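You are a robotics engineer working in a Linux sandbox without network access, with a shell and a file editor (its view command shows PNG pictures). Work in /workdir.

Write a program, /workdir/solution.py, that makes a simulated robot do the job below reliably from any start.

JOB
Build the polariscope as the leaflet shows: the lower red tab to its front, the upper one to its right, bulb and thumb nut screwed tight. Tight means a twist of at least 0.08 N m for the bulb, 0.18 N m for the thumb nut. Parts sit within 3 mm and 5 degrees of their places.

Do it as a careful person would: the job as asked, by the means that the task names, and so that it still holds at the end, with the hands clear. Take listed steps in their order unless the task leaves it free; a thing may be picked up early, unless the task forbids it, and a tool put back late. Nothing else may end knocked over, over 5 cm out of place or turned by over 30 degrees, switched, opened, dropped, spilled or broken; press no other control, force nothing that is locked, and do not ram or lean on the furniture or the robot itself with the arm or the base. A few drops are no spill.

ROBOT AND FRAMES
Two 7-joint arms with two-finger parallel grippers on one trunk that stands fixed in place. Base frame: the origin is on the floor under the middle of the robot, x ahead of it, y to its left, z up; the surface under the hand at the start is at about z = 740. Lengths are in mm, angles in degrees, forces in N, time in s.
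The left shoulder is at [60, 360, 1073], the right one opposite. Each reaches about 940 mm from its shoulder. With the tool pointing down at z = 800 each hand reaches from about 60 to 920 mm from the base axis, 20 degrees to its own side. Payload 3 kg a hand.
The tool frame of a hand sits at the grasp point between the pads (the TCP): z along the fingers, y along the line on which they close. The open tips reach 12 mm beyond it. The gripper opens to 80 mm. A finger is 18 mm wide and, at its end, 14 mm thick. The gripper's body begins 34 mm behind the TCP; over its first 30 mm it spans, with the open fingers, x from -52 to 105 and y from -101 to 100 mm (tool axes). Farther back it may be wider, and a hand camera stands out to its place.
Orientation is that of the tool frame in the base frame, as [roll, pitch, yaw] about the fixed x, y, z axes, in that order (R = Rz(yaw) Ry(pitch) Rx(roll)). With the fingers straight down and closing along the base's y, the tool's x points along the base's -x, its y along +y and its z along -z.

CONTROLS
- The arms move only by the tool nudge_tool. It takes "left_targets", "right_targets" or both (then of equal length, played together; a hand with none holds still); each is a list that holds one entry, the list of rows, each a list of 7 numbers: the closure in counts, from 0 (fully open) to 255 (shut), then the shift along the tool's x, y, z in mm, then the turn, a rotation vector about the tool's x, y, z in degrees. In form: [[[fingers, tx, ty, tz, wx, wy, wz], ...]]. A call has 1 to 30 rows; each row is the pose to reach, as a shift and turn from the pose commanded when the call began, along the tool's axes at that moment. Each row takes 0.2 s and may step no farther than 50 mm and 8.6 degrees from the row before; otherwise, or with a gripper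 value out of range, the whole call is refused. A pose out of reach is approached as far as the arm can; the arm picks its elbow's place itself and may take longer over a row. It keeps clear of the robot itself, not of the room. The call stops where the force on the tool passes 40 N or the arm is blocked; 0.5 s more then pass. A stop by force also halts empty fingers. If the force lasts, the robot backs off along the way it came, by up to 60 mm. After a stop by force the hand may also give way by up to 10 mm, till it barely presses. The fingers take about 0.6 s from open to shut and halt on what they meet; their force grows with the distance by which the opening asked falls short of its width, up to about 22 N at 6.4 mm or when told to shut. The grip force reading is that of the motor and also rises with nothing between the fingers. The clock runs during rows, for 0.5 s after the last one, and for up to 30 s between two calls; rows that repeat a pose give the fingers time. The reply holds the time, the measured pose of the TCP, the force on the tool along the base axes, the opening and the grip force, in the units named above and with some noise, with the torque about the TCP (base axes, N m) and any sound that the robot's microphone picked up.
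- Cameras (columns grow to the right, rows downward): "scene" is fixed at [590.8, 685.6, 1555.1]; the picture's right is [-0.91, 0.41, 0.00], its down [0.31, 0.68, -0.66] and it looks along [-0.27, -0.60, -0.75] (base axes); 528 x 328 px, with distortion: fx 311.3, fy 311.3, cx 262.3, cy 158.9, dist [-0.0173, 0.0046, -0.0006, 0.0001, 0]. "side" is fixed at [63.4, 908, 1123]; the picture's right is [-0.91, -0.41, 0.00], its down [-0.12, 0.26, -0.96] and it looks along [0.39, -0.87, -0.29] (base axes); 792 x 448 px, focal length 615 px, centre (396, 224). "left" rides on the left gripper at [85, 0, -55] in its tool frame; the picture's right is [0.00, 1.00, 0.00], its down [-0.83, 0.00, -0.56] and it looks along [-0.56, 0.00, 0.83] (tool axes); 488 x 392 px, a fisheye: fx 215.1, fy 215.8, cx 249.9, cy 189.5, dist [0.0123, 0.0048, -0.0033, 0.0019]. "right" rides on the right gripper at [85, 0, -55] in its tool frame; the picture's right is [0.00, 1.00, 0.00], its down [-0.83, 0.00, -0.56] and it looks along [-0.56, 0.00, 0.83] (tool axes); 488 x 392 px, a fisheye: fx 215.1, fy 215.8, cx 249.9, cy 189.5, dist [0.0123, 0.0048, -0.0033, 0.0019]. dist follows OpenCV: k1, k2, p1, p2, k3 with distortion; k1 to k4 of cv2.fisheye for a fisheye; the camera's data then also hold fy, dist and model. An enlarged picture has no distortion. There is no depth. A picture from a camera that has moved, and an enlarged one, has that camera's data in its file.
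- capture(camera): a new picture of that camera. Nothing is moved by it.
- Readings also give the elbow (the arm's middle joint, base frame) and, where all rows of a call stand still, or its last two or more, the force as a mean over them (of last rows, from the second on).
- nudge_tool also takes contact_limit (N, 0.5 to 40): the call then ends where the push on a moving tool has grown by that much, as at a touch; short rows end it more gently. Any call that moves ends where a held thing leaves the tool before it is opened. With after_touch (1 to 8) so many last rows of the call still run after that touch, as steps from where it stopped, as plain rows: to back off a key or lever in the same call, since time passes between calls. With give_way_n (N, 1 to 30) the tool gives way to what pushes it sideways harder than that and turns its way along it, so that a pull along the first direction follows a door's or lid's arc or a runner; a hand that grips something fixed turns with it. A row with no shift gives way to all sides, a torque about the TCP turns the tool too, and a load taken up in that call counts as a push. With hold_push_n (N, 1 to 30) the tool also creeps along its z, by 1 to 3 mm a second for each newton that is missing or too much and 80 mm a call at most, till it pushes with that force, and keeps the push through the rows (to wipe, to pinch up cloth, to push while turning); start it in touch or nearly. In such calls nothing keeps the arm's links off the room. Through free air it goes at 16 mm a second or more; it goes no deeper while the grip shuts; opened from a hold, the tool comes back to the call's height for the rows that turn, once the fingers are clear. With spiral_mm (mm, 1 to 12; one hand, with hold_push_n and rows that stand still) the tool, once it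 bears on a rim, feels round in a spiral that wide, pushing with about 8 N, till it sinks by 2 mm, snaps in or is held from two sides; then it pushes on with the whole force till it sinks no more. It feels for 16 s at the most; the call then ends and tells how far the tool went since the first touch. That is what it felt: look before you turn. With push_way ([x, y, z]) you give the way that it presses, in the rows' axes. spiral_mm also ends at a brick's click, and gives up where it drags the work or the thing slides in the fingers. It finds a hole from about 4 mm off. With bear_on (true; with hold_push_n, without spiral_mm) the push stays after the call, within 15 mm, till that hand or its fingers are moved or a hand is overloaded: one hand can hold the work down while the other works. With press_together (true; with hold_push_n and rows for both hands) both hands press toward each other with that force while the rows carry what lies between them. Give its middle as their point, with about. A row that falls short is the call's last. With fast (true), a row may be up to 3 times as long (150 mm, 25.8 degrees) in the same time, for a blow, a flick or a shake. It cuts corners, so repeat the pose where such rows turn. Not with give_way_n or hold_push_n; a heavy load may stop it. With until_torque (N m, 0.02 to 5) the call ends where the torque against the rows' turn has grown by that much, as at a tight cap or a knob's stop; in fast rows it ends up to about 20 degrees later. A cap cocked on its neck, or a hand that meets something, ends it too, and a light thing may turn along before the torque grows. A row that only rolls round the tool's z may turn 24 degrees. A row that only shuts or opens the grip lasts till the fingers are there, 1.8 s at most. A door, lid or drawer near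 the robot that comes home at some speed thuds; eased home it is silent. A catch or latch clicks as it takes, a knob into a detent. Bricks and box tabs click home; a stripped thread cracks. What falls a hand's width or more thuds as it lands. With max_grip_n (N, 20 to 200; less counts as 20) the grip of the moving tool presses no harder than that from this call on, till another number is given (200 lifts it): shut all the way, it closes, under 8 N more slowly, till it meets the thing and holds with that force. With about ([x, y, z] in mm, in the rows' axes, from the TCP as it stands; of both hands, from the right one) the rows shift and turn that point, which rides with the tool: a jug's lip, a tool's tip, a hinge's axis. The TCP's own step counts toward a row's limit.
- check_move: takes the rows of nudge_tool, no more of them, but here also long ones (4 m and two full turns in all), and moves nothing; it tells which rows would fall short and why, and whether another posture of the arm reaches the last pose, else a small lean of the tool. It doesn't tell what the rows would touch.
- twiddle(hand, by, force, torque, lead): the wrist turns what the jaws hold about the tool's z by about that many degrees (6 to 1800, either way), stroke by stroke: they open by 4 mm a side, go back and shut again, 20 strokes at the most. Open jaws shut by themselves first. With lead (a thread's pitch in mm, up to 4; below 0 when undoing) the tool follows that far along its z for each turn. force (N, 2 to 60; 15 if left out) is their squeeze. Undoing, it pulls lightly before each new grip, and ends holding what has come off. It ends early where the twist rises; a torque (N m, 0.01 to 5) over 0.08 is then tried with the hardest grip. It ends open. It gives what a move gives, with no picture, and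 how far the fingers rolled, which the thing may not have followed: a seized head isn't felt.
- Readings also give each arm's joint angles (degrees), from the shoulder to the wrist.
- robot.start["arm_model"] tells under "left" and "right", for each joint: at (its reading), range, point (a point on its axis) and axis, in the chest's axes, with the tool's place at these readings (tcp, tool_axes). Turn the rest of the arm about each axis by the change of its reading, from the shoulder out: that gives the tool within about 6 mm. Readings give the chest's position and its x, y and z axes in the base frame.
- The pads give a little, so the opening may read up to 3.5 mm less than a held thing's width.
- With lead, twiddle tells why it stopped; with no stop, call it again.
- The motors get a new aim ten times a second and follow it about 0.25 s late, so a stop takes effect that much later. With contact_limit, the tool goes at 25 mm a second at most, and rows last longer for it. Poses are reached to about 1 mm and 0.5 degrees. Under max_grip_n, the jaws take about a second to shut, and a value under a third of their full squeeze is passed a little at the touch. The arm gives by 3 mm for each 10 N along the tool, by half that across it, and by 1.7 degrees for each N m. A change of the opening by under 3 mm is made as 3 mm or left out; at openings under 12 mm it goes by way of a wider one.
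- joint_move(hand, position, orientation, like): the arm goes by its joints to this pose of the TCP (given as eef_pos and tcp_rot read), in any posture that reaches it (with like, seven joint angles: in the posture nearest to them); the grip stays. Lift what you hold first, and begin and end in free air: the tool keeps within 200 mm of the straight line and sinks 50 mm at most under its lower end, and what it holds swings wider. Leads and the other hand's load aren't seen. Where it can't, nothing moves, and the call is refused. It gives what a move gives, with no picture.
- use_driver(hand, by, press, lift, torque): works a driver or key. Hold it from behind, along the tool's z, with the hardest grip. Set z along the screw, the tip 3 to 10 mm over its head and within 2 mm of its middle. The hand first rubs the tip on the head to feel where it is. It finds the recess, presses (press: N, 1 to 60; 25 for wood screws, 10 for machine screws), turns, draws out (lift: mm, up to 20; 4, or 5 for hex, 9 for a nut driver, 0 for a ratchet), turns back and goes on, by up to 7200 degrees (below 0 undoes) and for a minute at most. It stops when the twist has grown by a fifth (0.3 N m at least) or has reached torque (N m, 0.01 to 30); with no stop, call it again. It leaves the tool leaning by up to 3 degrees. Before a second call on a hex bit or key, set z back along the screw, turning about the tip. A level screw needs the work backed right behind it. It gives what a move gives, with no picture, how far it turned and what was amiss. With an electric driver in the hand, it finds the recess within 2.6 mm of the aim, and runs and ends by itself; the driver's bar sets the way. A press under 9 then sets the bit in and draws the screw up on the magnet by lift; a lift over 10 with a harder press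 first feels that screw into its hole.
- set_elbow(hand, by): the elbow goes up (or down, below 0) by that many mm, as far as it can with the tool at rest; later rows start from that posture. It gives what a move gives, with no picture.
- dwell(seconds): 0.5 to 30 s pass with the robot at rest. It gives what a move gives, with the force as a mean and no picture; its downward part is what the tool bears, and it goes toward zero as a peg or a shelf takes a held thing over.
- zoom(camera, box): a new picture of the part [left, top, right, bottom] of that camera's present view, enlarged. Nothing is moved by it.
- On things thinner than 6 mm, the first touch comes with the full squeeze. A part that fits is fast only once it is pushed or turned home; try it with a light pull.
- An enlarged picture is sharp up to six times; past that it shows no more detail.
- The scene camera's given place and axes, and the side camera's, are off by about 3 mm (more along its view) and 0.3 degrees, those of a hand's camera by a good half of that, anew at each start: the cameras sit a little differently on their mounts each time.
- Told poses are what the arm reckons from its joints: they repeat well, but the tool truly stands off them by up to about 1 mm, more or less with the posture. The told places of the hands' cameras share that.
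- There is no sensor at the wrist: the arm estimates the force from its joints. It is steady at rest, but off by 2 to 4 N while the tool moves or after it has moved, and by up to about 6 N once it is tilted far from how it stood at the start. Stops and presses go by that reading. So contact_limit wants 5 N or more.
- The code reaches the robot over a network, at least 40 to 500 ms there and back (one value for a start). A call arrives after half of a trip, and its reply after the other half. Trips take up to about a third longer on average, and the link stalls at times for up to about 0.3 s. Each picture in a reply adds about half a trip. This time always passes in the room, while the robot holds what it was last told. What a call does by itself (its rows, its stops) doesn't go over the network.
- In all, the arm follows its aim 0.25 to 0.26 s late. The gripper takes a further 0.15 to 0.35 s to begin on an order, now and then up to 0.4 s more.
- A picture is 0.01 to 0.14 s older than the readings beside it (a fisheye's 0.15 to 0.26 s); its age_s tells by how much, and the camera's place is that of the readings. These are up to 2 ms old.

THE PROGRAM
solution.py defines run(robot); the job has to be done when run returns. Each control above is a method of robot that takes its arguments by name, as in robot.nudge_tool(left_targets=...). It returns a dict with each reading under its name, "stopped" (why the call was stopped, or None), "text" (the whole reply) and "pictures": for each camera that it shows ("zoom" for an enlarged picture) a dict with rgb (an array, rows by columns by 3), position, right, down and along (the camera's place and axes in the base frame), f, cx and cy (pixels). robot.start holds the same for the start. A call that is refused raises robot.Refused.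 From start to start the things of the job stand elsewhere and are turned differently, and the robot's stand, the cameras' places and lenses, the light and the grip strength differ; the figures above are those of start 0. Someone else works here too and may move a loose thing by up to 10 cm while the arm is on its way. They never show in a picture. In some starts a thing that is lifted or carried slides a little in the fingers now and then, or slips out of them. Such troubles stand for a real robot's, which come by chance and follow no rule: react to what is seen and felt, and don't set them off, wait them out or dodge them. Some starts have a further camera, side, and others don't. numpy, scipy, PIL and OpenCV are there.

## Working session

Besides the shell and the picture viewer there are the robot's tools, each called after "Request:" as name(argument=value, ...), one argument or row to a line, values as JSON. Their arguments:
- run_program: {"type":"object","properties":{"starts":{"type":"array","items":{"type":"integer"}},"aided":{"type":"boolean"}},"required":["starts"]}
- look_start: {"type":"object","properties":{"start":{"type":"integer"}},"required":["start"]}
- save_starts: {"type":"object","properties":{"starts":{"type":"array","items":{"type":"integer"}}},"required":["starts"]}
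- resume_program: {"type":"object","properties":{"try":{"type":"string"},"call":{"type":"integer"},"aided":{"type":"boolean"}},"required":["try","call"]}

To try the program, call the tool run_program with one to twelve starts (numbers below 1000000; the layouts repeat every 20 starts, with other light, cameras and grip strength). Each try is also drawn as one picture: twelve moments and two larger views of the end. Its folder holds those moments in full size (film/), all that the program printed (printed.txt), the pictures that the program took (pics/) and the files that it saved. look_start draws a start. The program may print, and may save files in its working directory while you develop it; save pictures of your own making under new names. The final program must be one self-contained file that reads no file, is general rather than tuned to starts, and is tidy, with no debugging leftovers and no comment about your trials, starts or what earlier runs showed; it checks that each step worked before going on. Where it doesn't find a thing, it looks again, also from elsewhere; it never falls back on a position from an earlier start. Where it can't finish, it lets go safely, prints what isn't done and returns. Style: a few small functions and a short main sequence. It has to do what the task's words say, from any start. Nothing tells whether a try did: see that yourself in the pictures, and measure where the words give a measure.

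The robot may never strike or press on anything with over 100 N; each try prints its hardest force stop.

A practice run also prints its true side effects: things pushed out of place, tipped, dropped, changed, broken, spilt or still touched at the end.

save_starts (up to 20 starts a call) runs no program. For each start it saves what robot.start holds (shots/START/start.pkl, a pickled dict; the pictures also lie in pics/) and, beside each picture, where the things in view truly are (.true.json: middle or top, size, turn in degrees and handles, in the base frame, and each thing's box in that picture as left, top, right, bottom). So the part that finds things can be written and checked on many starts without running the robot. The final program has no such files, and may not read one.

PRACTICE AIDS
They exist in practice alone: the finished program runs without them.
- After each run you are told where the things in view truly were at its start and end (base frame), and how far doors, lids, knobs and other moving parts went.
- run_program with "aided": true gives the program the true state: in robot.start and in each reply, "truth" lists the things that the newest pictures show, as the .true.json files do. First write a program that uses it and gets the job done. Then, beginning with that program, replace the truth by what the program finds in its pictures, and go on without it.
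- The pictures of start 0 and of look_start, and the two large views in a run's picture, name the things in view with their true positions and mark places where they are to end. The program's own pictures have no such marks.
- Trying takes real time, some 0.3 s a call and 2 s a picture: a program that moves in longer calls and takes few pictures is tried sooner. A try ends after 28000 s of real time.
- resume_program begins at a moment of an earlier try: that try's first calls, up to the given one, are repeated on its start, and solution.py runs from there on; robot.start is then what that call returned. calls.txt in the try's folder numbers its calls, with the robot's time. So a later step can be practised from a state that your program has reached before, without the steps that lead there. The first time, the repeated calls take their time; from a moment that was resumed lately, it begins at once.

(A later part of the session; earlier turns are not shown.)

View /workdir/pics/map.png

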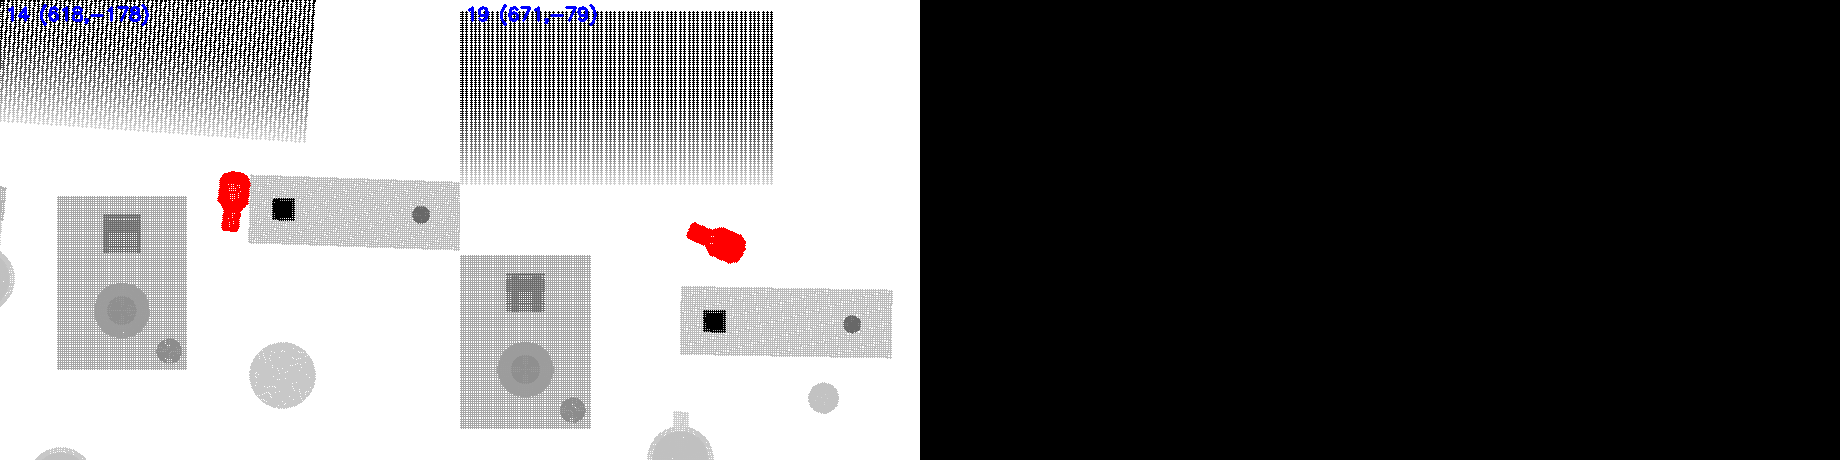

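```bash
cd /workdir && ls && ls dev src && wc -l src/*.py && cat dev/build.sh && cat src/a_geom.py src/b_shapes.py
```

```text
dev
pics
runs
shots
solution.py
src
start0
dev:
acc.py
acc2.py
build.sh
bulbfit.py
col.py
collect.py
d1.py
d2.py
d3.py
d4.py
data.py
det.py
det2.py
det3.py
dim2.py
dimfit.py
est_0.pkl
est_1.pkl
est_10.pkl
est_11.pkl
est_12.pkl
est_13.pkl
est_14.pkl
est_15.pkl
est_16.pkl
est_17.pkl
est_18.pkl
est_19.pkl
est_2.pkl
est_3.pkl
est_4.pkl
est_5.pkl
est_6.pkl
est_7.pkl
est_8.pkl
est_9.pkl
exp1.py
exp2.py
fing.py
fing2.py
fing3.py
hist.py
layouts.py
lib0.py
low.py
map.py
meas.py
plan.py
plan2.py
plan3.py
plan4.py
plan5.py
plan6.py
plan7.py
plan8.py
plan9.py
probe2.py
res.py
sheet.py
show.py
strokes.py
sv.py
svp.py
t1.py
tail.py
vis.py

src:
a_geom.py
b_shapes.py
c_vision.py
d_hand.py
e_bench.py
f_job.py
   83 src/a_geom.py
  222 src/b_shapes.py
  205 src/c_vision.py
  166 src/d_hand.py
  180 src/e_bench.py
  474 src/f_job.py
 1330 total
cd /workdir; cat src/[a-h]_*.py > solution.py; [ "$1" = final ] || cat dev/tail.py >> solution.py; python3 -c "import ast;ast.parse(open('solution.py').read())"
"""Builds the polariscope from its loose parts, by the two hand cameras and by touch.

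Lengths are in mm and angles in degrees. A pose is a 4 x 4 matrix in the robot's base frame;
a part's own frame has its origin under the middle of its foot.
"""
from functools import lru_cache
from itertools import takewhile

import cv2
import numpy as np
from scipy.ndimage import binary_closing
from scipy.spatial import Delaunay
from scipy.spatial.transform import Rotation

TABLE = 740.0
UP = np.array([0.0, 0.0, 1.0])


class Trouble(Exception):
    """A step did not work; the text says what was seen or felt."""


class Lost(Trouble):
    """A thing is no longer where it was thought to be."""


# ---------------------------------------------------------------- geometry

def frame(pos=(0, 0, 0), turn=(0, 0, 0)):
    pose = np.eye(4)
    pose[:3, :3] = Rotation.from_rotvec(np.radians(turn)).as_matrix()
    pose[:3, 3] = pos
    return pose


def upright(pos=(0, 0, 0), yaw=0.0):
    return frame(pos, (0, 0, yaw))


def tool(pos, heading, tilt=0.0):
    """Fingers down, camera looking along `heading`; a positive tilt lifts the camera."""
    return upright(pos, heading) @ frame(turn=(0, 180 + tilt, 0))


def raised(pose, by):
    return frame((0, 0, by)) @ pose


def apply(pose, points):
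    return np.asarray(points, float) @ pose[:3, :3].T + pose[:3, 3]


def between(a, b):
    """Pose b as seen from pose a."""
    return np.linalg.inv(a) @ b


def turn_of(pose):
    return np.degrees(Rotation.from_matrix(pose[:3, :3]).as_rotvec())


def bearing(v):
    return np.degrees(np.arctan2(v[1], v[0]))


def angle(a, b):
    return np.degrees(np.arccos(np.clip(unit(a) @ unit(b), -1, 1)))


def heading_of(pose):
    return bearing(np.cross(pose[:3, 1], UP))


def tilt_of(pose):
    return angle(pose[:3, 2], -UP)


def wrap(degrees):
    return (degrees + 180) % 360 - 180


def unit(v):
    return v / (np.linalg.norm(v, axis=-1, keepdims=True) + 1e-12)


# ---------------------------------------------------------------- shapes

def circle(radius, z, at=(0, 0), count=16):
    a = np.linspace(0, 2 * np.pi, count, endpoint=False)
    return np.c_[at[0] + radius * np.cos(a), at[1] + radius * np.sin(a), np.full(count, z)]


def line(a, b, count=8):
    return np.linspace(a, b, 2 * count + 1)[1::2]


def lattice(*axes):
    return np.stack(np.meshgrid(*axes, indexing='ij'), -1).reshape(-1, len(axes))


def straight_edge(a, b):
    """Points along an edge, each with the edge's direction."""
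    way = np.subtract(b, a, dtype=float)
    points = line(a + 0.08 * way, b - 0.08 * way, int(np.clip(np.linalg.norm(way) / 1.5, 3, 20)))
    return np.c_[points, np.tile(unit(way), (len(points), 1))]


class Solid:
    """A round or square upright body. `half` is its half width at the foot and `taper` how much
    less that is at the top. `shows` names the edges that a picture can be matched with, and `lines`
    and `under` are the half widths of further outlines on its top and on its foot."""

    def __init__(self, half, z0, z1, at=(0, 0), taper=0.0, lines=(), under=(), square=False, shows='foot sides top'):
        self.half, self.at = np.ones(2) * half, np.array(at, float)
        self.z0, self.z1, self.taper = z0, z1, taper
        self.lines, self.under, self.square, self.shows = lines, under, square, shows

    def contains(self, points, margin=-0.25):
        z = points[..., 2]
        half = self.half - (self.taper * (z - self.z0) / (self.z1 - self.z0))[..., None] + margin
        off = np.abs(points[..., :2] - self.at)
        within = (off < half).all(-1) if self.square else np.hypot(off[..., 0], off[..., 1]) < half[..., 0]
        return within & (z > self.z0 - margin) & (z < self.z1 + margin)

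    def corners(self, half, z):
        return np.c_[self.at + np.array([(1, 1), (-1, 1), (-1, -1), (1, -1)]) * half, np.full(4, z)]

    def outline(self, half, z):
        if self.square:
            corners = self.corners(half, z)
            return np.vstack([straight_edge(corners[i - 1], corners[i]) for i in range(4)])
        points = circle(np.max(half), z, self.at, int(24 + 2 * np.max(half)))
        return np.c_[points, unit(np.cross(UP, points - [*self.at, z]))]

    def edges(self, eye):
        """The edges that could show from `eye`, the two sides of a round body among them."""
        top = self.half - self.taper
        if self.square:
            sides = zip(self.corners(self.half, self.z0), self.corners(top, self.z1))
        else:
            to_eye = eye[:2] - self.at
            radius = self.half[0] - self.taper * (eye[2] - self.z0) / (self.z1 - self.z0)
            swing = np.arccos(np.clip(radius / (np.linalg.norm(to_eye) + 1e-9), -1, 1))
            ways = [np.array([np.cos(a), np.sin(a)]) for a in np.radians(bearing(to_eye)) + np.array([swing, -swing])]
            sides = [(np.r_[self.at + self.half * w, self.z0], np.r_[self.at + top * w, self.z1]) for w in ways]
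        found = [straight_edge(a, b) for a, b in sides if 'sides' in self.shows]
        found += [self.outline(self.half, self.z0)] * ('foot' in self.shows)
        found += [self.outline(top, self.z1)] * ('top' in self.shows)
        found += [self.outline(half, self.z0) for half in self.under]
        return found + [self.outline(half, self.z1) for half in self.lines]

    def skin(self, step):
        """Points that cover the surface."""
        found = []
        heights = np.linspace(self.z0, self.z1, int((self.z1 - self.z0) / step) + 2)
        for z in heights:
            half = self.half - self.taper * (z - self.z0) / (self.z1 - self.z0)
            flat = lattice(*[np.linspace(-h, h, int(2 * h / step) + 2) for h in half])
            reach = (np.abs(flat) / half).max(1, keepdims=True)
            if not self.square:
                flat = unit(flat) * reach * half
            if self.z0 < z < self.z1:
                flat = flat[reach[:, 0] > 0.999]
            found.append(np.c_[flat + self.at, np.full(len(flat), z)])
        return np.vstack(found)


def block(half, z0, z1, **more):
    return Solid(half, z0, z1, square=True, **more)


class Ball(Solid):
    def __init__(self, radius, z):
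        super().__init__(radius, z - radius, z + radius)
        self.centre = z * UP

    def contains(self, points, margin=-0.25):
        return np.linalg.norm(points - self.centre, axis=-1) < self.half[0] + margin

    def edges(self, eye):
        towards = unit(eye - self.centre)
        across = unit(np.cross(towards, UP))
        spokes = circle(1, 0, count=40)[:, :2] @ [across, np.cross(towards, across)]
        return [np.c_[self.centre + self.half[0] * spokes, np.cross(towards, spokes)]]


class Shape:
    """Solids, and marks: points by the colour that they show from above. The shape looks the
    same every `period` degrees about its axis; 0 stands for a round one."""

    def __init__(self, solids, period=0, step=2.0, **marks):
        self.solids, self.period = solids, period
        self.marks = {colour: np.vstack(points) for colour, points in marks.items()}
        self.skin = np.vstack([solid.skin(step) for solid in solids])
        self.lie = np.eye(4)                                           # its pose over a spot of the table
        self.flip = frame(self.skin[:, 2].max() * UP, (180, 0, 0))     # the same, upside down

    def lying(self, middle, height, **marks):
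        """The shape on its side, with the point `middle` of its axis `height` over the spot."""
        shape = Shape(self.solids, 360, **marks)
        shape.lie = frame((-middle, 0, height), (0, 90, 0))
        return shape

    def edges(self, eye):
        return np.vstack([edge for solid in self.solids for edge in solid.edges(eye)])

    def contains(self, points):
        return np.any([solid.contains(points) for solid in self.solids], 0)


def ring(height=12.0, at=(0, 0)):
    """A ring with the spigot that centres the next one."""
    return [Solid(29, 0, height, at, under=[26]), Solid(24.4, height, height + 4.3, at),
            Solid(24.4, height + 4.3, height + 5.5, at, taper=1.2, lines=[20], shows='top')]


def border(half, z, count=5):
    corners = block(half, z, z + 1).corners(half, z)
    return np.vstack([line(corners[i - 1], corners[i], count) for i in range(4)])


def beside(*spots):
    """Points to both sides of a lying thing, each given by its distance from the axis and its place along it."""
    return [(0, side, z) for y, z in spots for side in {y, -y}]


LAMP_AXIS, ROD_HOLDER, COLUMN_SOCKET = (-25, 0), (-62, -43), (45, 0)
FLAT_RING = [Solid(29, 0, 12, lines=[20], under=[26])]

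BASE = Shape([block((78, 58), 0, 34, shows=''),
              Solid(24.4, 34, 38.3, LAMP_AXIS),
              Solid(24.4, 38.3, 39.5, LAMP_AXIS, taper=1.15, lines=[19.85], shows='top'),
              Solid(12.1, 39.5, 48, LAMP_AXIS, lines=[8.6]), Solid(10.5, 34, 50, ROD_HOLDER, lines=[7.5]),
              block(16, 34, 70, at=COLUMN_SOCKET, lines=[10.4])], 360,
             dark=[border((70, 50), 30), circle(16, 36, LAMP_AXIS, 6)], table=[border((92, 72), 17)],
             pale=[circle(21.5, 39.5, LAMP_AXIS, 10), circle(10.3, 48, LAMP_AXIS, 8)])
RACK = Shape([block((30, 95), 0, 21)], 180,
             wood=[border((24, 89), 20, 6)], table=[border((40, 105), 10, 6)])
BULB = Shape([Solid(5.5, 0, 2, taper=-1.5, shows='foot'), Solid(7, 2, 18, shows='sides'),
              Solid(7, 18, 26, taper=-6, shows='sides'), Solid(13, 26, 44, shows='sides'),
              Solid(13, 44, 50, taper=3, shows='sides top'), Solid(10, 50, 52, taper=6, shows='')],
             white=[circle(8, 32, count=4), circle(8, 46, count=4), line((0, 0, 24), (0, 0, 48), 4)])
HOUSING = Shape(ring(56), teal=[circle(26, 56), circle(22, 61)], table=[circle(37, 58)])
DIFFUSER = Shape(ring(), pale=[circle(25, 12), circle(12, 17, count=12)], table=[circle(37, 8)])
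FILTER = Shape(ring() + [block((6.5, 6), 2, 10, at=(35.5, 0))], 360,
               dark=[circle(25, 12)], red=[circle(2.5, 10, (36, 0), 8)], table=[circle(37, 8)[2:-1]])
STAGE = Shape(FLAT_RING, pale=[circle(24.5, 12)], glass=[circle(14, 10, count=12)], table=[circle(36, 6)])
MAGNIFIER = Shape(FLAT_RING, yellow=[circle(24.5, 12)], table=[circle(36, 6)])
ROD = Shape([Solid(6, 0, 46), Solid(2.5, 46, 52, shows=''), Ball(7, 59)],
            yellow=[line((0, 0, 18), (0, 0, 42))])
COLUMN = Shape([block(9, 0, 142), block(6, 142, 166), block(6, 166, 167, taper=1, shows='top'),
                Solid(3, 167, 172.5, shows='sides'),
                Solid(3, 172.5, 174, taper=1, shows='top')], 90,
               grey=[border(7.5, 142, 1), border(4.5, 167, 1)])
ARM = Shape([block(14, 0, 26, lines=[6.25]), block((14.5, 12), 1, 11, at=(-28.5, 0))] + ring(at=(-70, 0)), 360,
            dark=[circle(24.5, 12, (-70, 0), 12), border(9, 22, 2), line((-15, 0, 12), (-42, 0, 12), 4)],
            table=[circle(6, 8, (-70, 0), 6), circle(37, 8, (-70, 0))[2:-1], circle(28, 13, count=8)[[0, 1, 2, 6, 7]],
                   [(-30, 21, 6), (-30, -21, 6)]])
NUT = Shape([Solid(7, 0, 4, under=[3.3], shows='foot'), Solid(12.95, 4, 15.5, shows='foot sides'),
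             Solid(12.95, 15.5, 16, taper=0.8, lines=[3.3], shows='top')],
            dark=[circle(8, 12, count=8)], table=[circle(21, 8, count=12)])
LEAFLET = Shape([block((2, 212), 7 * k, 7 * k + 7, at=(4 * k - 95, 0), shows='') for k in range(39)], 360, 4.0,
                pale=[line((-92, -205, 8), (-92, 205, 8), 14), line((-92, 205, 8), (-50, 205, 82), 5),
                      line((-92, -205, 8), (-50, -205, 82), 5)],
                table=[line((-108, -205, 0), (-108, 205, 0), 10), line((-100, 222, 0), (-85, 222, 0), 4),
                       line((-100, -222, 0), (-85, -222, 0), 4)])
LYING = {
    BULB: BULB.lying(37, 13, white=[BULB.marks['white']], grey=[line((0, 0, 2), (0, 0, 20), 5)],
                     table=beside((11, -2), (14, 6), (14, 14), (19, 28), (19, 40), (17, 52), (0, 60), (0, -7))),
    HOUSING: HOUSING.lying(28, 29, teal=beside(*lattice([0, 12, 24], [4, 28, 52])),
                           table=beside((36, 4), (36, 28), (36, 52), (0, -12), (18, -10), (18, 70), (0, 72))),
    ROD: ROD.lying(30, 6.5, yellow=[line((0, 0, 2), (0, 0, 44))],
                   table=beside((13, 8), (13, 24), (13, 40), (0, -7), (8, 49), (0, 74))),
    COLUMN: COLUMN.lying(80, 9, grey=beside(*lattice([4], range(5, 142, 15)), (0, 150), (0, 162)),
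                         table=beside(*lattice([17], range(10, 142, 30)), (12, 152), (12, 165), (0, -10), (0, 183)))}
RACK_HOLES = {BULB: [0], ROD: [-60, 60], COLUMN: [65, -65]}


class Pads:
    """The outlines of the black finger pads, in the tool frame."""

    def __init__(self, opening):
        corners = [((9, 1, 10), (9, 9, 10)), ((9, 9.3, -5), (9, 9.3, 10)),
                   ((-9, 1, -4.67), (-9, 8, -4.67)), ((9, 8.1, -5), (-9, 8.28, -4.67))]
        ends = [(np.array(pair) + (0, opening / 2, 0)) * (1, side, 1) for pair in corners for side in (1, -1)]
        self.outlines = np.vstack([straight_edge(*pair) for pair in ends])
        self.skin = self.outlines[:, :3]

    def edges(self, eye):
        return self.outlines

    def contains(self, points):
        return np.zeros(points.shape[:-1], bool)


def fingers(opening):
    """Tips and splayed shanks, in the tool frame."""
    steps = [(-5, 12, 7), (-13, -5, 11), (-21, -13, 16), (-34, -21, 20)]
    return Shape([block((9, 7), z0, z1, at=(0, side * (opening / 2 + middle)))
                  for z0, z1, middle in steps for side in (1, -1)], step=3.0)


PALM = Shape([block((24, 102), -50, -31), block((27, 102), -70, -50), block((32, 102), -100, -70),
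              block((13, 20), -80, -39, at=(-41, 0)), block((21, 17), -84, -37, at=(92, 0)),
              block((22, 8), -100, -60, at=(52, 0)), Solid(47, -100, -92), block((47, 100), -145, -97)], step=6.0)
```

```bash
cd /workdir && cat src/c_vision.py src/d_hand.py
```

```text
# ---------------------------------------------------------------- seeing

def unblocked(eye, points, blockers):
    """Which of the points show from `eye` past these shapes, each given with its pose."""
    rays = points[:, None] + unit(eye - points)[:, None] * np.geomspace(0.6, 140, 56)[:, None]
    seen = np.ones(len(points), bool)
    for shape, pose in blockers:
        seen[seen] = ~shape.contains(apply(np.linalg.inv(pose), rays[seen])).any(1)
    return seen


class View:
    """A picture without distortion, the pose of its camera and what may block the sight."""

    def __init__(self, picture, camera, blockers=()):
        self.rgb, self.camera, self.blockers = picture['rgb'], camera, list(blockers)
        self.focal, self.centre = picture['f'], np.array([picture['cx'], picture['cy']])
        self.size = np.array(self.rgb.shape[1::-1])
        self.tones = cv2.GaussianBlur(16 * np.sqrt(self.rgb.astype(np.float32) + 8), (0, 0), 0.8)
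        dx, dy = (cv2.Sobel(self.tones, -1, *order) / 8 for order in ((1, 0), (0, 1)))
        xx, xy, yy = (dx * dx).sum(-1), (dx * dy).sum(-1), (dy * dy).sum(-1)
        self.grain = cv2.GaussianBlur(np.dstack([xx - yy, 2 * xy]) / (xx + yy + 16)[..., None], (0, 0), 1.2)

    def project(self, points):
        local = (points - self.camera[:3, 3]) @ self.camera[:3, :3]
        return self.centre + self.focal * local[..., :2] / np.maximum(local[..., 2:], 1)

    def shows(self, pixels, border=4):
        return ((pixels > border) & (pixels < self.size - 1 - border)).all(-1)

    def pick(self, image, points):
        """The values of an image of this view at these points; 0 outside the picture."""
        pixels = self.project(points)
        cells = np.clip(np.rint(pixels), 0, self.size - 1).astype(np.int32)
        values = image[cells[..., 1], cells[..., 0]]
        values[~self.shows(pixels, 0)] = 0
        return values

    def visible_edges(self, shape, pose):
        """Those edge points of the shape that show, and their normals in the picture."""
        edges = shape.edges(between(pose, self.camera)[:3, 3])
        points = apply(pose, edges[:, :3])
        pixels = self.project(points)
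        normals = unit(self.project(apply(pose, edges[:, :3] + 0.1 * edges[:, 3:])) - pixels)[:, ::-1] * (1, -1)
        seen = self.shows(pixels) & unblocked(self.camera[:3, 3], points, [(shape, pose)] + self.blockers)
        return edges[seen, :3], normals[seen]

    def nearest_edges(self, pixels, normals, reach):
        """How far along each normal the picture has an edge, and how strong that is."""
        steps = np.arange(-reach - 1, reach + 1.01, 0.5)
        across = pixels[:, None] + steps[:, None] * normals[:, None]
        sideways = (normals[:, ::-1] * (1, -1))[:, None]
        profile = np.mean([cv2.remap(self.tones, (across + k * sideways).astype(np.float32), None, cv2.INTER_LINEAR,
                                     borderMode=cv2.BORDER_REPLICATE) for k in (-2, -1, 0, 1, 2)], 0)
        slope = np.linalg.norm(profile[:, 2:] - profile[:, :-2], axis=-1)
        before, here, after = slope[:, :-2], slope[:, 1:-1], slope[:, 2:]
        merit = np.minimum(here, 20) * np.exp(-1.4 * (steps[2:-2] / reach) ** 2) * (here >= np.maximum(before, after))
        best = np.arange(len(pixels)), merit.argmax(1)
        shift = 0.25 * (before - after)[best] / np.minimum((before - 2 * here + after)[best], -1e-6)
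        return steps[2:-2][best[1]] + np.clip(shift, -0.25, 0.25), here[best] * (merit[best] > 0)


def displaced(pivot, changes):
    """Motions by each change (a shift and a turn) in the frame of `pivot`."""
    motions = np.tile(np.eye(4), (len(changes), 1, 1))
    motions[:, :3, :3] = Rotation.from_rotvec(np.radians(changes[:, 3:])).as_matrix()
    motions[:, :3, 3] = changes[:, :3]
    return pivot @ motions @ np.linalg.inv(pivot)


def placed(poses, points):
    return points @ poses[:, :3, :3].transpose(0, 2, 1) + poses[:, None, :3, 3]


def likely_changes(views, shape, pose, pivot, spread, count=3):
    """Of many random changes to the pose, a few distinct ones that lay its edges along the pictures'."""
    edges = [view.visible_edges(shape, pose) for view in views]
    draws = np.random.default_rng(0).normal(size=(2500, 6)) * np.linspace(0, 1.5, 2500)[:, None] ** 0.5
    poses = displaced(pivot, draws * spread) @ pose
    merit = np.zeros(len(draws))
    for view, (points, normals) in zip(views, edges):
        points, normals = points[::2], normals[::2]
        doubled = np.c_[normals[:, 0] ** 2 - normals[:, 1] ** 2, 2 * normals[:, 0] * normals[:, 1]]
        merit += (view.pick(view.grain, placed(poses, points)) * doubled).sum((1, 2))
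    probes = views[0].project(placed(poses, shape.skin[::len(shape.skin) // 12 + 1]))
    chosen = []
    for _ in range(count):
        best = merit.argmax()
        chosen.append(draws[best] * spread)
        merit[np.linalg.norm(probes - probes[best], axis=-1).mean(1) < 3] = -np.inf
    return chosen


def refine(views, shape, pose, pivot, spread, change):
    """Least squares on the edges. Gives the change to the pose and the share of edges found."""
    support = 0.0
    for reach in (5, 4, 3, 2, 2):
        poses = displaced(pivot, change + np.vstack([np.zeros(6), 0.01 * np.eye(6)])) @ pose
        if reach in (5, 3):
            edges = [view.visible_edges(shape, poses[0]) for view in views]
        rows = []
        for view, (points, normals) in zip(views, edges):
            if len(points):
                pixels = view.project(placed(poses, points))
                slopes = 100 * ((pixels[1:] - pixels[0]) * normals).sum(-1).T
                rows.append(np.c_[slopes, np.transpose(view.nearest_edges(pixels[0], normals, reach))])
        if sum(map(len, rows)) < 20:
            return change, 0.0
        rows = np.vstack(rows)
        slopes, gaps, strength = rows[:, :6], rows[:, 6], rows[:, 7]
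        step = np.zeros(6)
        for _ in range(4):
            miss = gaps - slopes @ step
            weight = (strength > 2.5) * np.minimum(strength, 15) / 15 / (1 + (miss / (0.25 * reach)) ** 2)
            step = np.linalg.solve(slopes.T @ (slopes * weight[:, None]) + np.diag(PRIOR / spread ** 2),
                                   slopes.T @ (weight * gaps) - PRIOR * change / spread ** 2)
        change = change + step
        support = np.mean(np.clip((strength - 1.5) / 3, 0, 1) * np.exp(-0.5 * ((gaps - slopes @ step) / 0.8) ** 2))
    return change, support


PRIOR = 2.0


def fit(views, shape, pose, spread, pivot=None):
    """The pose near `pose` at which the shape's edges match the pictures, and how well they do.
    `spread` is the doubt in shift and turn along the axes of `pivot`."""
    pivot = frame(pose[:3, 3]) if pivot is None else pivot
    spread = np.maximum(spread, 0.01)
    tries = [refine(views, shape, pose, pivot, spread, change)
             for change in likely_changes(views, shape, pose, pivot, spread)]
    change, support = max(tries, key=lambda t: t[1] - 0.002 * np.sum((t[0] / spread) ** 2))
    return displaced(pivot, change[None])[0] @ pose, support


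COLOURS = {  # least and most brightness, redness and blueness, as log ratios to the table's
    'table': ((-0.8, -0.08, -0.06), (0.35, 0.10, 0.07)), 'dark': ((-3.0, 0.05, 0.05), (-0.05, 0.26, 0.25)),
    'pale': ((-0.2, 0.10, 0.02), (1.0, 0.27, 0.22)), 'glass': ((-0.6, -0.02, 0.045), (0.3, 0.13, 0.20)),
    'red': ((-2.0, 0.45, -0.15), (0.5, 3.0, 0.25)), 'teal': ((-1.5, -2.0, 0.03), (0.4, -0.08, 0.30)),
    'wood': ((-0.9, 0.24, -0.30), (0.3, 0.60, 0.0)), 'yellow': ((-1.0, 0.12, -3.0), (1.0, 0.55, -0.2)),
    'grey': ((-3.0, 0.07, 0.03), (1.0, 0.27, 0.25)), 'white': ((-0.15, 0.13, 0.02), (1.0, 0.27, 0.16))}


def colour_maps(rgb):
    """For each colour, where the picture has it. The green table serves as the white card."""
    image = cv2.GaussianBlur(rgb.astype(np.float32), (0, 0), 0.7) + 10
    red, green, blue = image.transpose(2, 0, 1)
    table = (green > 1.08 * red) & (green > 1.04 * blue) & (red > 0.65 * green)
    red, green, blue = np.log(image / np.median(image[table], 0)).transpose(2, 0, 1)
    tint = np.dstack([green, red - green, blue - green])
    return {name: cv2.GaussianBlur(cv2.inRange(tint, *limits).astype(np.float32) / 255, (0, 0), 1.0)
            for name, limits in COLOURS.items()}


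def likeness(view, shape, poses):
    """For each pose, how well the shape's marks show their colours."""
    rating = view.shows(view.project(poses[:, :3, 3])).astype(float)
    for colour, points in shape.marks.items():
        live = rating > 0.15
        rating[live] *= view.pick(view.colours[colour], placed(poses[live], points)).mean(1)
        rating[~live] = 0
    return rating ** (1 / len(shape.marks))


def stances(spots):
    """Upright poses from rows of x, y, z and yaw."""
    return displaced(np.eye(4), np.c_[spots[:, :3], np.zeros((len(spots), 2)), spots[:, 3]])


def covered_spots(views):
    """The points of the table top that something hides from one of the views, or rings round."""
    xs, ys = np.arange(180, 1000, 6.0), np.arange(-750, 750, 6.0)
    spots = lattice(xs, ys, [TABLE])
    bare = np.array([view.pick(view.colours['table'], spots + 5 * UP) > 0.6 for view in views])
    shown = np.array([view.shows(view.project(spots)) for view in views])
    covered = binary_closing((shown & ~bare).any(0).reshape(len(xs), len(ys)), iterations=4).ravel()
    return spots[covered & (Delaunay(spots[bare.any(0), :2][::7]).find_simplex(spots[:, :2]) >= 0)]


def sightings(views, shape, spots, count=5):
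    """Where on these spots the shape may be: a few poses, each with a rating up to 2."""
    def rate(rows):
        poses = stances(rows) @ shape.lie
        return np.array([likeness(view, shape, poses) for view in views])

    period = shape.period
    yaws = np.arange(0, period or 1, 20.0)
    rows = np.c_[np.repeat(spots, len(yaws), 0), np.tile(yaws, len(spots))]
    merit = rate(rows).max(0)
    around = lattice([-4, -2, 0, 2, 4], [-4, -2, 0, 2, 4], [0], np.arange(-12, 13, 3) if period else [0])
    found = []
    for _ in range(count):
        best = rows[merit.argmax()]
        merit[np.linalg.norm(rows[:, :2] - best[:2], axis=1) < 15] = -1
        for _ in range(3):
            rating = rate(best + around)
            best = best + around[(rating.max(0) + 0.2 * rating.mean(0)).argmax()]
        rating = rate(best[None])[:, 0]
        pose, support = stances(best[None])[0] @ shape.lie, 0.6
        if shape is not LEAFLET:
            pose, support = fit([views[rating.argmax()]], shape, pose, (2, 2, 0, 0, 0, 4 * bool(period)), frame(best[:3]))
        found.append((pose, rating.max() + support))
    return found


# ---------------------------------------------------------------- one arm

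SHOULDER = {'left': np.array([60.0, 360.0, 1073.0]), 'right': np.array([60.0, -360.0, 1073.0])}
SIGN = {'left': 1, 'right': -1}
UPPER_ARM, FOREARM, FOREARM_KINK, WRIST_HEIGHT, WRIST_OFFSET = 326.6, 392.8, 12.1, 207.0, 88.0


class Posture:
    """How an arm stands, elbow up, with its tool at a pose."""

    def __init__(self, side, pose):
        axis = pose[:3, 2]
        flange = pose[:3, 3] - WRIST_HEIGHT * axis - SHOULDER[side]
        outward = unit(flange * (1, 1, 0))
        for _ in range(5):
            wrist = flange - WRIST_OFFSET * outward
            self.stretch, level = np.linalg.norm(wrist), unit(wrist * (1, 1, 0))
            inner = (self.stretch ** 2 + FOREARM ** 2 - UPPER_ARM ** 2) / (2 * self.stretch * FOREARM)
            pitch = np.arcsin(wrist[2] / self.stretch) - np.arccos(np.clip(inner, -1, 1)) - np.radians(FOREARM_KINK)
            forearm, across = np.cos(pitch) * level + np.sin(pitch) * UP, np.cross(UP, level)
            hinge = unit(np.cross(forearm, axis))
            if hinge @ across < 0 and angle(forearm, axis) < 50:
                hinge = -hinge
            outward = np.cross(axis, hinge)
        self.twist = angle(hinge, across)
        self.bend = np.degrees(np.arctan2(forearm @ outward, forearm @ axis))
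        roll = SIGN[side] * bearing([-pose[:3, 0] @ outward, -pose[:3, 0] @ hinge])
        self.roll = wrap(roll + 45) - 45
        self.heading = bearing(level) + SIGN[side] * self.roll
        self.links = SHOULDER[side] + np.array([flange, wrist] + [wrist - k * forearm for k in (60, 120, 180)])

    def slack(self):
        """How far the posture is from the arm's limits; below 0 it is out of reach."""
        return min((708 - self.stretch) / 50, (self.stretch - 225) / 100, (self.bend + 22) / 40,
                   (65 - self.twist) / 50, (153 - abs(self.roll + 45)) / 25, 1)


def swing(side, start, end):
    """Poses from one to the other, turning the way round that the wrist allows."""
    about_up = Posture(side, end).heading - Posture(side, start).heading
    rest = turn_of(between(upright(yaw=about_up) @ start, end))
    count = int(max(np.linalg.norm(end[:3, 3] - start[:3, 3]) / 35, (abs(about_up) + np.linalg.norm(rest)) / 7.5)) + 1
    poses = [upright(yaw=t * about_up) @ start @ frame(turn=t * rest) for t in np.linspace(0, 1, count + 1)]
    for pose, position in zip(poses, np.linspace(start[:3, 3], end[:3, 3], count + 1)):
        pose[:3, 3] = position
    return poses


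def straight(start, end, step):
    change = between(start, end)
    shift, turn = change[:3, 3], turn_of(change)
    count = int(max(np.linalg.norm(shift) / step, np.linalg.norm(turn) / 7.5)) + 1
    return [start @ frame(t * shift, t * turn) for t in np.linspace(0, 1, count + 1)[1:]]


class Hand:
    def __init__(self, robot, side):
        self.robot, self.side, self.reply = robot, side, robot.start
        self.lens = robot.start['pictures'][side]
        axes = np.transpose([self.lens[key] for key in ('right', 'down', 'along')])
        self.mount = between(self.pose, frame(self.lens['position'], np.degrees(Rotation.from_matrix(axes).as_rotvec())))
        self.gap = 80.0       # the opening asked for
        self.part = None      # what the fingers hold
        self.hold = None      # that part's pose in the tool frame

    def reading(self, name):
        return self.reply[f'{self.side}_{name}']

    @property
    def pose(self):
        turn = Rotation.from_euler('xyz', self.reading('tcp_rot'), degrees=True).as_rotvec()
        return frame(self.reading('eef_pos'), np.degrees(turn))

    def bodies(self, pose):
        """The fingers and what they hold, each a shape with its pose, for a tool at `pose`."""
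        return [(fingers(self.reading('opening')), pose)] + ([(self.part.shape, pose @ self.hold)] if self.part else [])

    def cloud(self):
        """Points that cover the hand and its load, in the tool frame."""
        return np.vstack([PALM.skin] + [apply(pose, shape.skin) for shape, pose in self.bodies(np.eye(4))])

    def send(self, shifts, gaps=None, **options):
        """One call, each row a pose relative to the present one. Gives why it stopped, if it did."""
        rows = [[float(x) for x in (255 * (1 - gap / 80), *shift[:3, 3], *turn_of(shift))]
                for shift, gap in zip(shifts, gaps or [self.gap] * len(shifts))]
        self.reply = self.robot.nudge_tool(**{self.side + '_targets': [rows]}, **options)
        if self.part and ('left the tool' in str(self.reply['stopped']) or self.reading('opening') < 3):
            self.part.pose, self.part = None, None
            raise Lost('it slipped out of the fingers')
        return self.reply['stopped']

    def follow(self, poses, settle=2):
        for first in range(0, len(poses), 21):
            batch = straight(self.pose, poses[first], 45) + poses[first + 1:first + 21]
            stopped = self.send([between(self.pose, pose) for pose in batch + batch[-1:] * settle])
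            if stopped or np.linalg.norm(self.pose[:3, 3] - batch[-1][:3, 3]) > 8:
                raise Trouble(f'the {self.side} arm did not get there ({stopped or "out of reach"})')

    def move(self, pose, step=20.0, settle=2):
        self.follow(straight(self.pose, pose, step), settle)

    def feel(self, pose, limit=8.0, step=3.0):
        """Moves till the pose or a touch; tells whether it touched."""
        start = self.pose
        step = max(step, np.linalg.norm(pose[:3, 3] - start[:3, 3]) / 25)
        return bool(self.send([between(start, p) for p in straight(start, pose, step) + [pose]], contact_limit=limit))

    def rest(self, rows=2, **options):
        return self.send([np.eye(4)] * rows, **options)

    def set_gap(self, gap):
        self.gap = min(gap, 80.0)
        self.rest()
        return self.reading('opening')

    def spin(self, by, lead):
        """One quick stroke along a thread: shuts, turns, opens and turns back."""
        turns = np.linspace(0, by, int(by / 22) + 2)
        forth = [frame((0, 0, lead * turn / 360), (0, 0, turn)) for turn in turns]
        back = [frame(forth[-1][:3, 3], (0, 0, turn)) for turn in turns[::-1]]
        return self.send(forth + back, [0] * len(forth) + [self.gap] * len(back))

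    def tighten(self, by, lead, torque):
        """Turns slowly along a thread till the twist has grown by `torque`. Gives how far it turned."""
        start, turns = self.pose, np.linspace(0, by, int(by / 7) + 2)[1:]
        self.send([frame((0, 0, lead * turn / 360), (0, 0, turn)) for turn in turns], until_torque=torque)
        return turn_of(between(start, self.pose))[2]

    def straighten_elbow(self):
        """Brings the elbow back over the line from shoulder to wrist when it has swung aside."""
        posture = Posture(self.side, self.pose)
        level = unit((posture.links[1] - SHOULDER[self.side]) * (1, 1, 0))
        if abs(np.cross(UP, level) @ (self.reading('elbow') - SHOULDER[self.side])) > 90:
            like = list(self.reading('joint angles'))
            like[0], like[2], like[4], like[6] = -SIGN[self.side] * bearing(level), 0, 0, posture.roll
            try:
                self.reply = self.robot.joint_move(hand=self.side, position=list(self.reading('eef_pos')),
                                                   orientation=list(self.reading('tcp_rot')), like=[float(q) for q in like])
            except self.robot.Refused:
                pass

    def zoom(self, box, blockers=()):
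        picture = self.robot.zoom(camera=self.side, box=[float(x) for x in box])['pictures']['zoom']
        return View(picture, self.pose @ self.mount, blockers)

    def look(self, points, margin=6.0, blockers=()):
        """An enlarged picture that holds these points."""
        local = apply(np.linalg.inv(self.pose @ self.mount), points)
        off_axis = np.arctan2(np.linalg.norm(local[:, :2], axis=1), local[:, 2])
        pixels = unit(local[:, :2]) * (self.lens['f'] * off_axis)[:, None] + (self.lens['cx'], self.lens['cy'])
        size = np.array(self.lens['rgb'].shape[1::-1])
        scale = self.lens['f'] / np.linalg.norm(local.mean(0))
        half = np.clip(max(np.ptp(pixels, axis=0).max() / 2 + margin * scale, 45 * scale), 40, 160)
        middle = np.clip((pixels.min(0) + pixels.max(0)) / 2, half, size - half)
        return self.zoom([*(middle - half), *(middle + half)], blockers)

    def calibrate(self):
        """Finds where the camera truly sits, from where it sees the finger pads."""
        pads = Pads(self.set_gap(40))
        view = self.look(apply(self.pose, pads.skin), margin=7)
        seen, support = fit([view], pads, self.pose, (2, 2, 2.5, 0, 0, 0.15), self.pose)
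        if support > 0.6:
            self.mount = between(seen, view.camera)
        return support > 0.6
```

```bash
cd /workdir && cat src/e_bench.py
```

```text
# ---------------------------------------------------------------- the bench

class Room:
    """The heights of things over the bench, widened by several margins."""
    CELL, CORNER, CELLS = 2.0, np.array([0.0, -900.0]), (600, 900)
    MARGINS, LINK = (2, 4, 8, 14, 22), 60

    def __init__(self, things):
        heights = np.full(self.CELLS, TABLE - 2, np.float32)
        for thing in things:
            points = apply(thing.pose, thing.shape.skin)
            np.maximum.at(heights, self.cells(points), points[:, 2])
        self.heights = {margin: cv2.dilate(heights, cv2.getStructuringElement(cv2.MORPH_ELLIPSE, (margin + 1,) * 2))
                        for margin in (*self.MARGINS, self.LINK)}
        self.costs = {}

    def cells(self, points):
        return tuple(np.clip(np.rint((points[:, :2] - self.CORNER) / self.CELL), 0, np.array(self.CELLS) - 1).astype(int).T)

    def headroom(self, points, margin):
        return (points[:, 2] - self.heights[margin][self.cells(points)]).min()

    def clearance(self, points):
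        """The widest margin that these points keep to their sides; 0 where they would touch."""
        cells = self.cells(points)
        return max([0] + [m for m in self.MARGINS if (points[:, 2] >= self.heights[m][cells]).all()])

    def link_room(self, posture):
        return self.headroom(posture.links - 55 * UP, self.LINK)

    def cost(self, side, pose, gap):
        """How awkward it is to bring the open hand straight down to a pose; infinite where it can't be done."""
        key = (side, gap, *np.rint(pose[:3] * (20, 20, 20, 1) + 0.2).flat)
        if key not in self.costs:
            self.costs[key] = np.inf
            clearance = self.clearance(apply(pose, hand_cloud(gap)))
            if clearance:
                postures = [Posture(side, raised(pose, by)) for by in (0, 70, max(960 - pose[2, 3], 90))]
                slack = min(posture.slack() for posture in postures)
                if slack > 0 and self.link_room(postures[0]) > 0:
                    self.costs[key] = (16 / clearance + 3 * (1 - slack) ** 2 + tilt_of(pose) / 25
                                       + abs(postures[0].roll) / 300 + min(SIGN[side] * pose[1, 3], 0) ** 2 / 20000)
        return self.costs[key]


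@lru_cache
def hand_cloud(gap):
    return np.vstack([fingers(gap).skin, PALM.skin])


class Thing:
    def __init__(self, name, shape, pose=None):
        self.name, self.shape, self.pose = name, shape, pose
        self.home = np.zeros(3)   # where its foot belongs, in the frame of the polariscope's base
        self.fixed = False        # True once its place is certain not to change
        self.misses = []          # places where a close look did not find it

    def level(self):
        self.pose = upright((*self.pose[:2, 3], TABLE + self.home[2]), bearing(self.pose[:3, 0]))


class Bench:
    """The two hands, and all that is known of the things on the bench."""

    def __init__(self, robot):
        self.hands = [Hand(robot, side) for side in ('left', 'right')]
        self.base, self.leaflet, self.rack = Thing('base', BASE), Thing('leaflet', LEAFLET), Thing('rack', RACK)
        self.things = [self.base, self.leaflet, self.rack]
        self.surveys, self.working = 0, None

    def others(self, *things):
        held = [hand.part for hand in self.hands]
        return [t for t in self.things if t.pose is not None and t not in things and t not in held]

    def in_rack(self):
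        return [t for t in self.others(self.rack) if t.pose[2, 2] > 0.9 and t.shape in RACK_HOLES
                and RACK.contains(between(self.rack.pose, t.pose)[None, :3, 3])[0]]

    def neighbours(self, thing, point):
        """The shapes and poses of what may stand between a camera and a point of a thing."""
        return [(t.shape, t.pose) for t in self.others(thing, self.leaflet)
                if np.linalg.norm(t.pose[:2, 3] - point[:2]) < 150]

    def travel(self, hand, goal, gap=None, least=0.0):
        """Up, across and down to a pose, clear of everything. A load is raised only where it has to be."""
        room = Room(self.others())
        cloud = np.vstack([hand.cloud(), fingers(gap or hand.reading('opening')).skin])[::3]
        across = swing(hand.side, hand.pose, goal)
        spare = [min(room.headroom(apply(pose, cloud), 14), room.link_room(Posture(hand.side, pose))) for pose in across]
        needed = [pose[2, 3] - room_left + (25 if hand.part else 15) for pose, room_left in zip(across, spare)]
        foresight, least = 3 if hand.part else len(across), max(least, min(hand.pose[2, 3], goal[2, 3]))
        across = [raised(pose, max(*needed[:i + foresight], least, pose[2, 3]) - pose[2, 3]) for i, pose in enumerate(across)]
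        if gap and across[0][2, 3] > hand.pose[2, 3] + 1:
            hand.move(across[0], 35, settle=0)
        hand.gap = gap or hand.gap
        corners = [hand.pose, *across, goal]
        hand.follow([pose for start, end in zip(corners, corners[1:]) for pose in straight(start, end, 40)], settle=3)

    def vantage(self, hand, thing, points, pose):
        """A clear place over a tool pose from which the camera sees most of these points of a thing."""
        room, cloud, near = Room(self.others()), hand.cloud()[::3], self.neighbours(thing, points[0])
        ahead = unit(np.cross(pose[:3, 1], UP))
        options = []
        for forward, sideways in lattice([30, 0, 60], [0, -45, 45]):
            option = frame(forward * ahead + sideways * pose[:3, 1]) @ pose
            option = raised(option, max(25 if hand.part else 55, 26 - room.headroom(apply(option, cloud), 14)))
            seen = unblocked((option @ hand.mount)[:3, 3], points, near + hand.bodies(option)).mean()
            detour = option[2, 3] - pose[2, 3] + abs(sideways) + abs(forward - 30)
            options.append((seen - detour / 400 - 2 * (Posture(hand.side, option).slack() < 0), option))
        return max(options, key=lambda option: option[0])[1]

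    def view(self, hand, thing, points, margin=8.0):
        """An enlarged picture of these points of a thing, from where the hand is."""
        own = hand.bodies(hand.pose)[:1 if thing is hand.part else 2]
        return hand.look(points, margin, own + self.neighbours(thing, points[0]))

    def park(self, hand, gap=None):
        goal = tool((400, SIGN[hand.side] * 450, 1040), 0, 20)
        if np.linalg.norm(hand.pose[:3, 3] - goal[:3, 3]) > 20:
            self.travel(hand, goal, gap)
        hand.straighten_elbow()

    def use(self, hand):
        """Takes the other hand out of this one's way."""
        self.working = hand
        for other in self.hands:
            if other is not hand:
                self.park(other)
        return hand

    def overview(self):
        """Pictures of the whole bench from above, each time from other places."""
        x, ys = [(580, (130, 380)), (540, (40, 280)), (600, (200, 440))][self.surveys % 3]
        self.surveys += 1
        views = []
        for hand in self.hands:
            self.use(hand)
            cx, cy = hand.lens['cx'], hand.lens['cy']
            for y in ys:
                self.travel(hand, tool((x, SIGN[hand.side] * y, 1060), 0, 20), 80, least=1040)
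                views.append(hand.zoom([cx - 150, max(cy - 172, 0), cx + 150, max(cy - 172, 0) + 300]))
                views[-1].colours = colour_maps(views[-1].rgb)
        return views

    def survey(self):
        """Finds anew all things that are not fixed. One that does not show keeps its last known place."""
        views = self.overview()
        spots = covered_spots(views)
        found = [thing for thing in self.things if thing.fixed]
        for thing in sorted(self.things, key=lambda t: t.shape in RACK_HOLES):
            if not thing.fixed:
                options = [(pose, rating - 0.3 * sum(np.linalg.norm(pose[:3, 3] - miss) < 25 for miss in thing.misses))
                           for pose, rating in self.guesses(views, thing.shape, spots, found)]
                pose, rating = max(options, key=lambda option: option[1], default=(None, 0))
                if rating > 1.15:
                    thing.pose = pose
                    found.append(thing)
        return found

    def guesses(self, views, shape, spots, found):
        """Poses that a shape may have, on the table top away from what is found or in the rack's holes."""
        room = Room(found)
        free = spots[room.heights[2][room.cells(spots)] < TABLE + 5]
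        options = [] if shape in RACK_HOLES else sightings(views, shape, free)
        if shape in LYING:
            options += [(pose, rating - 0.2 * (shape is not BULB)) for pose, rating in sightings(views, LYING[shape], free)]
        if self.rack in found:
            near = sorted(views, key=lambda view: abs(view.camera[1, 3] - self.rack.pose[1, 3]))[:3]
            for y in RACK_HOLES.get(shape, ()):
                pose, support = fit(near, shape, self.rack.pose @ frame((0, y, 6)), (1.5, 1.5, 0, 0, 0, bool(shape.period)))
                options.append((pose, support + colour_share(near, shape, pose)))
        return options


def colour_share(views, shape, pose):
    """How well a shape's one colour shows in the best of the views."""
    (colour, points), = shape.marks.items()
    return max(view.pick(view.colours[colour], apply(pose, points)).mean() for view in views)
```

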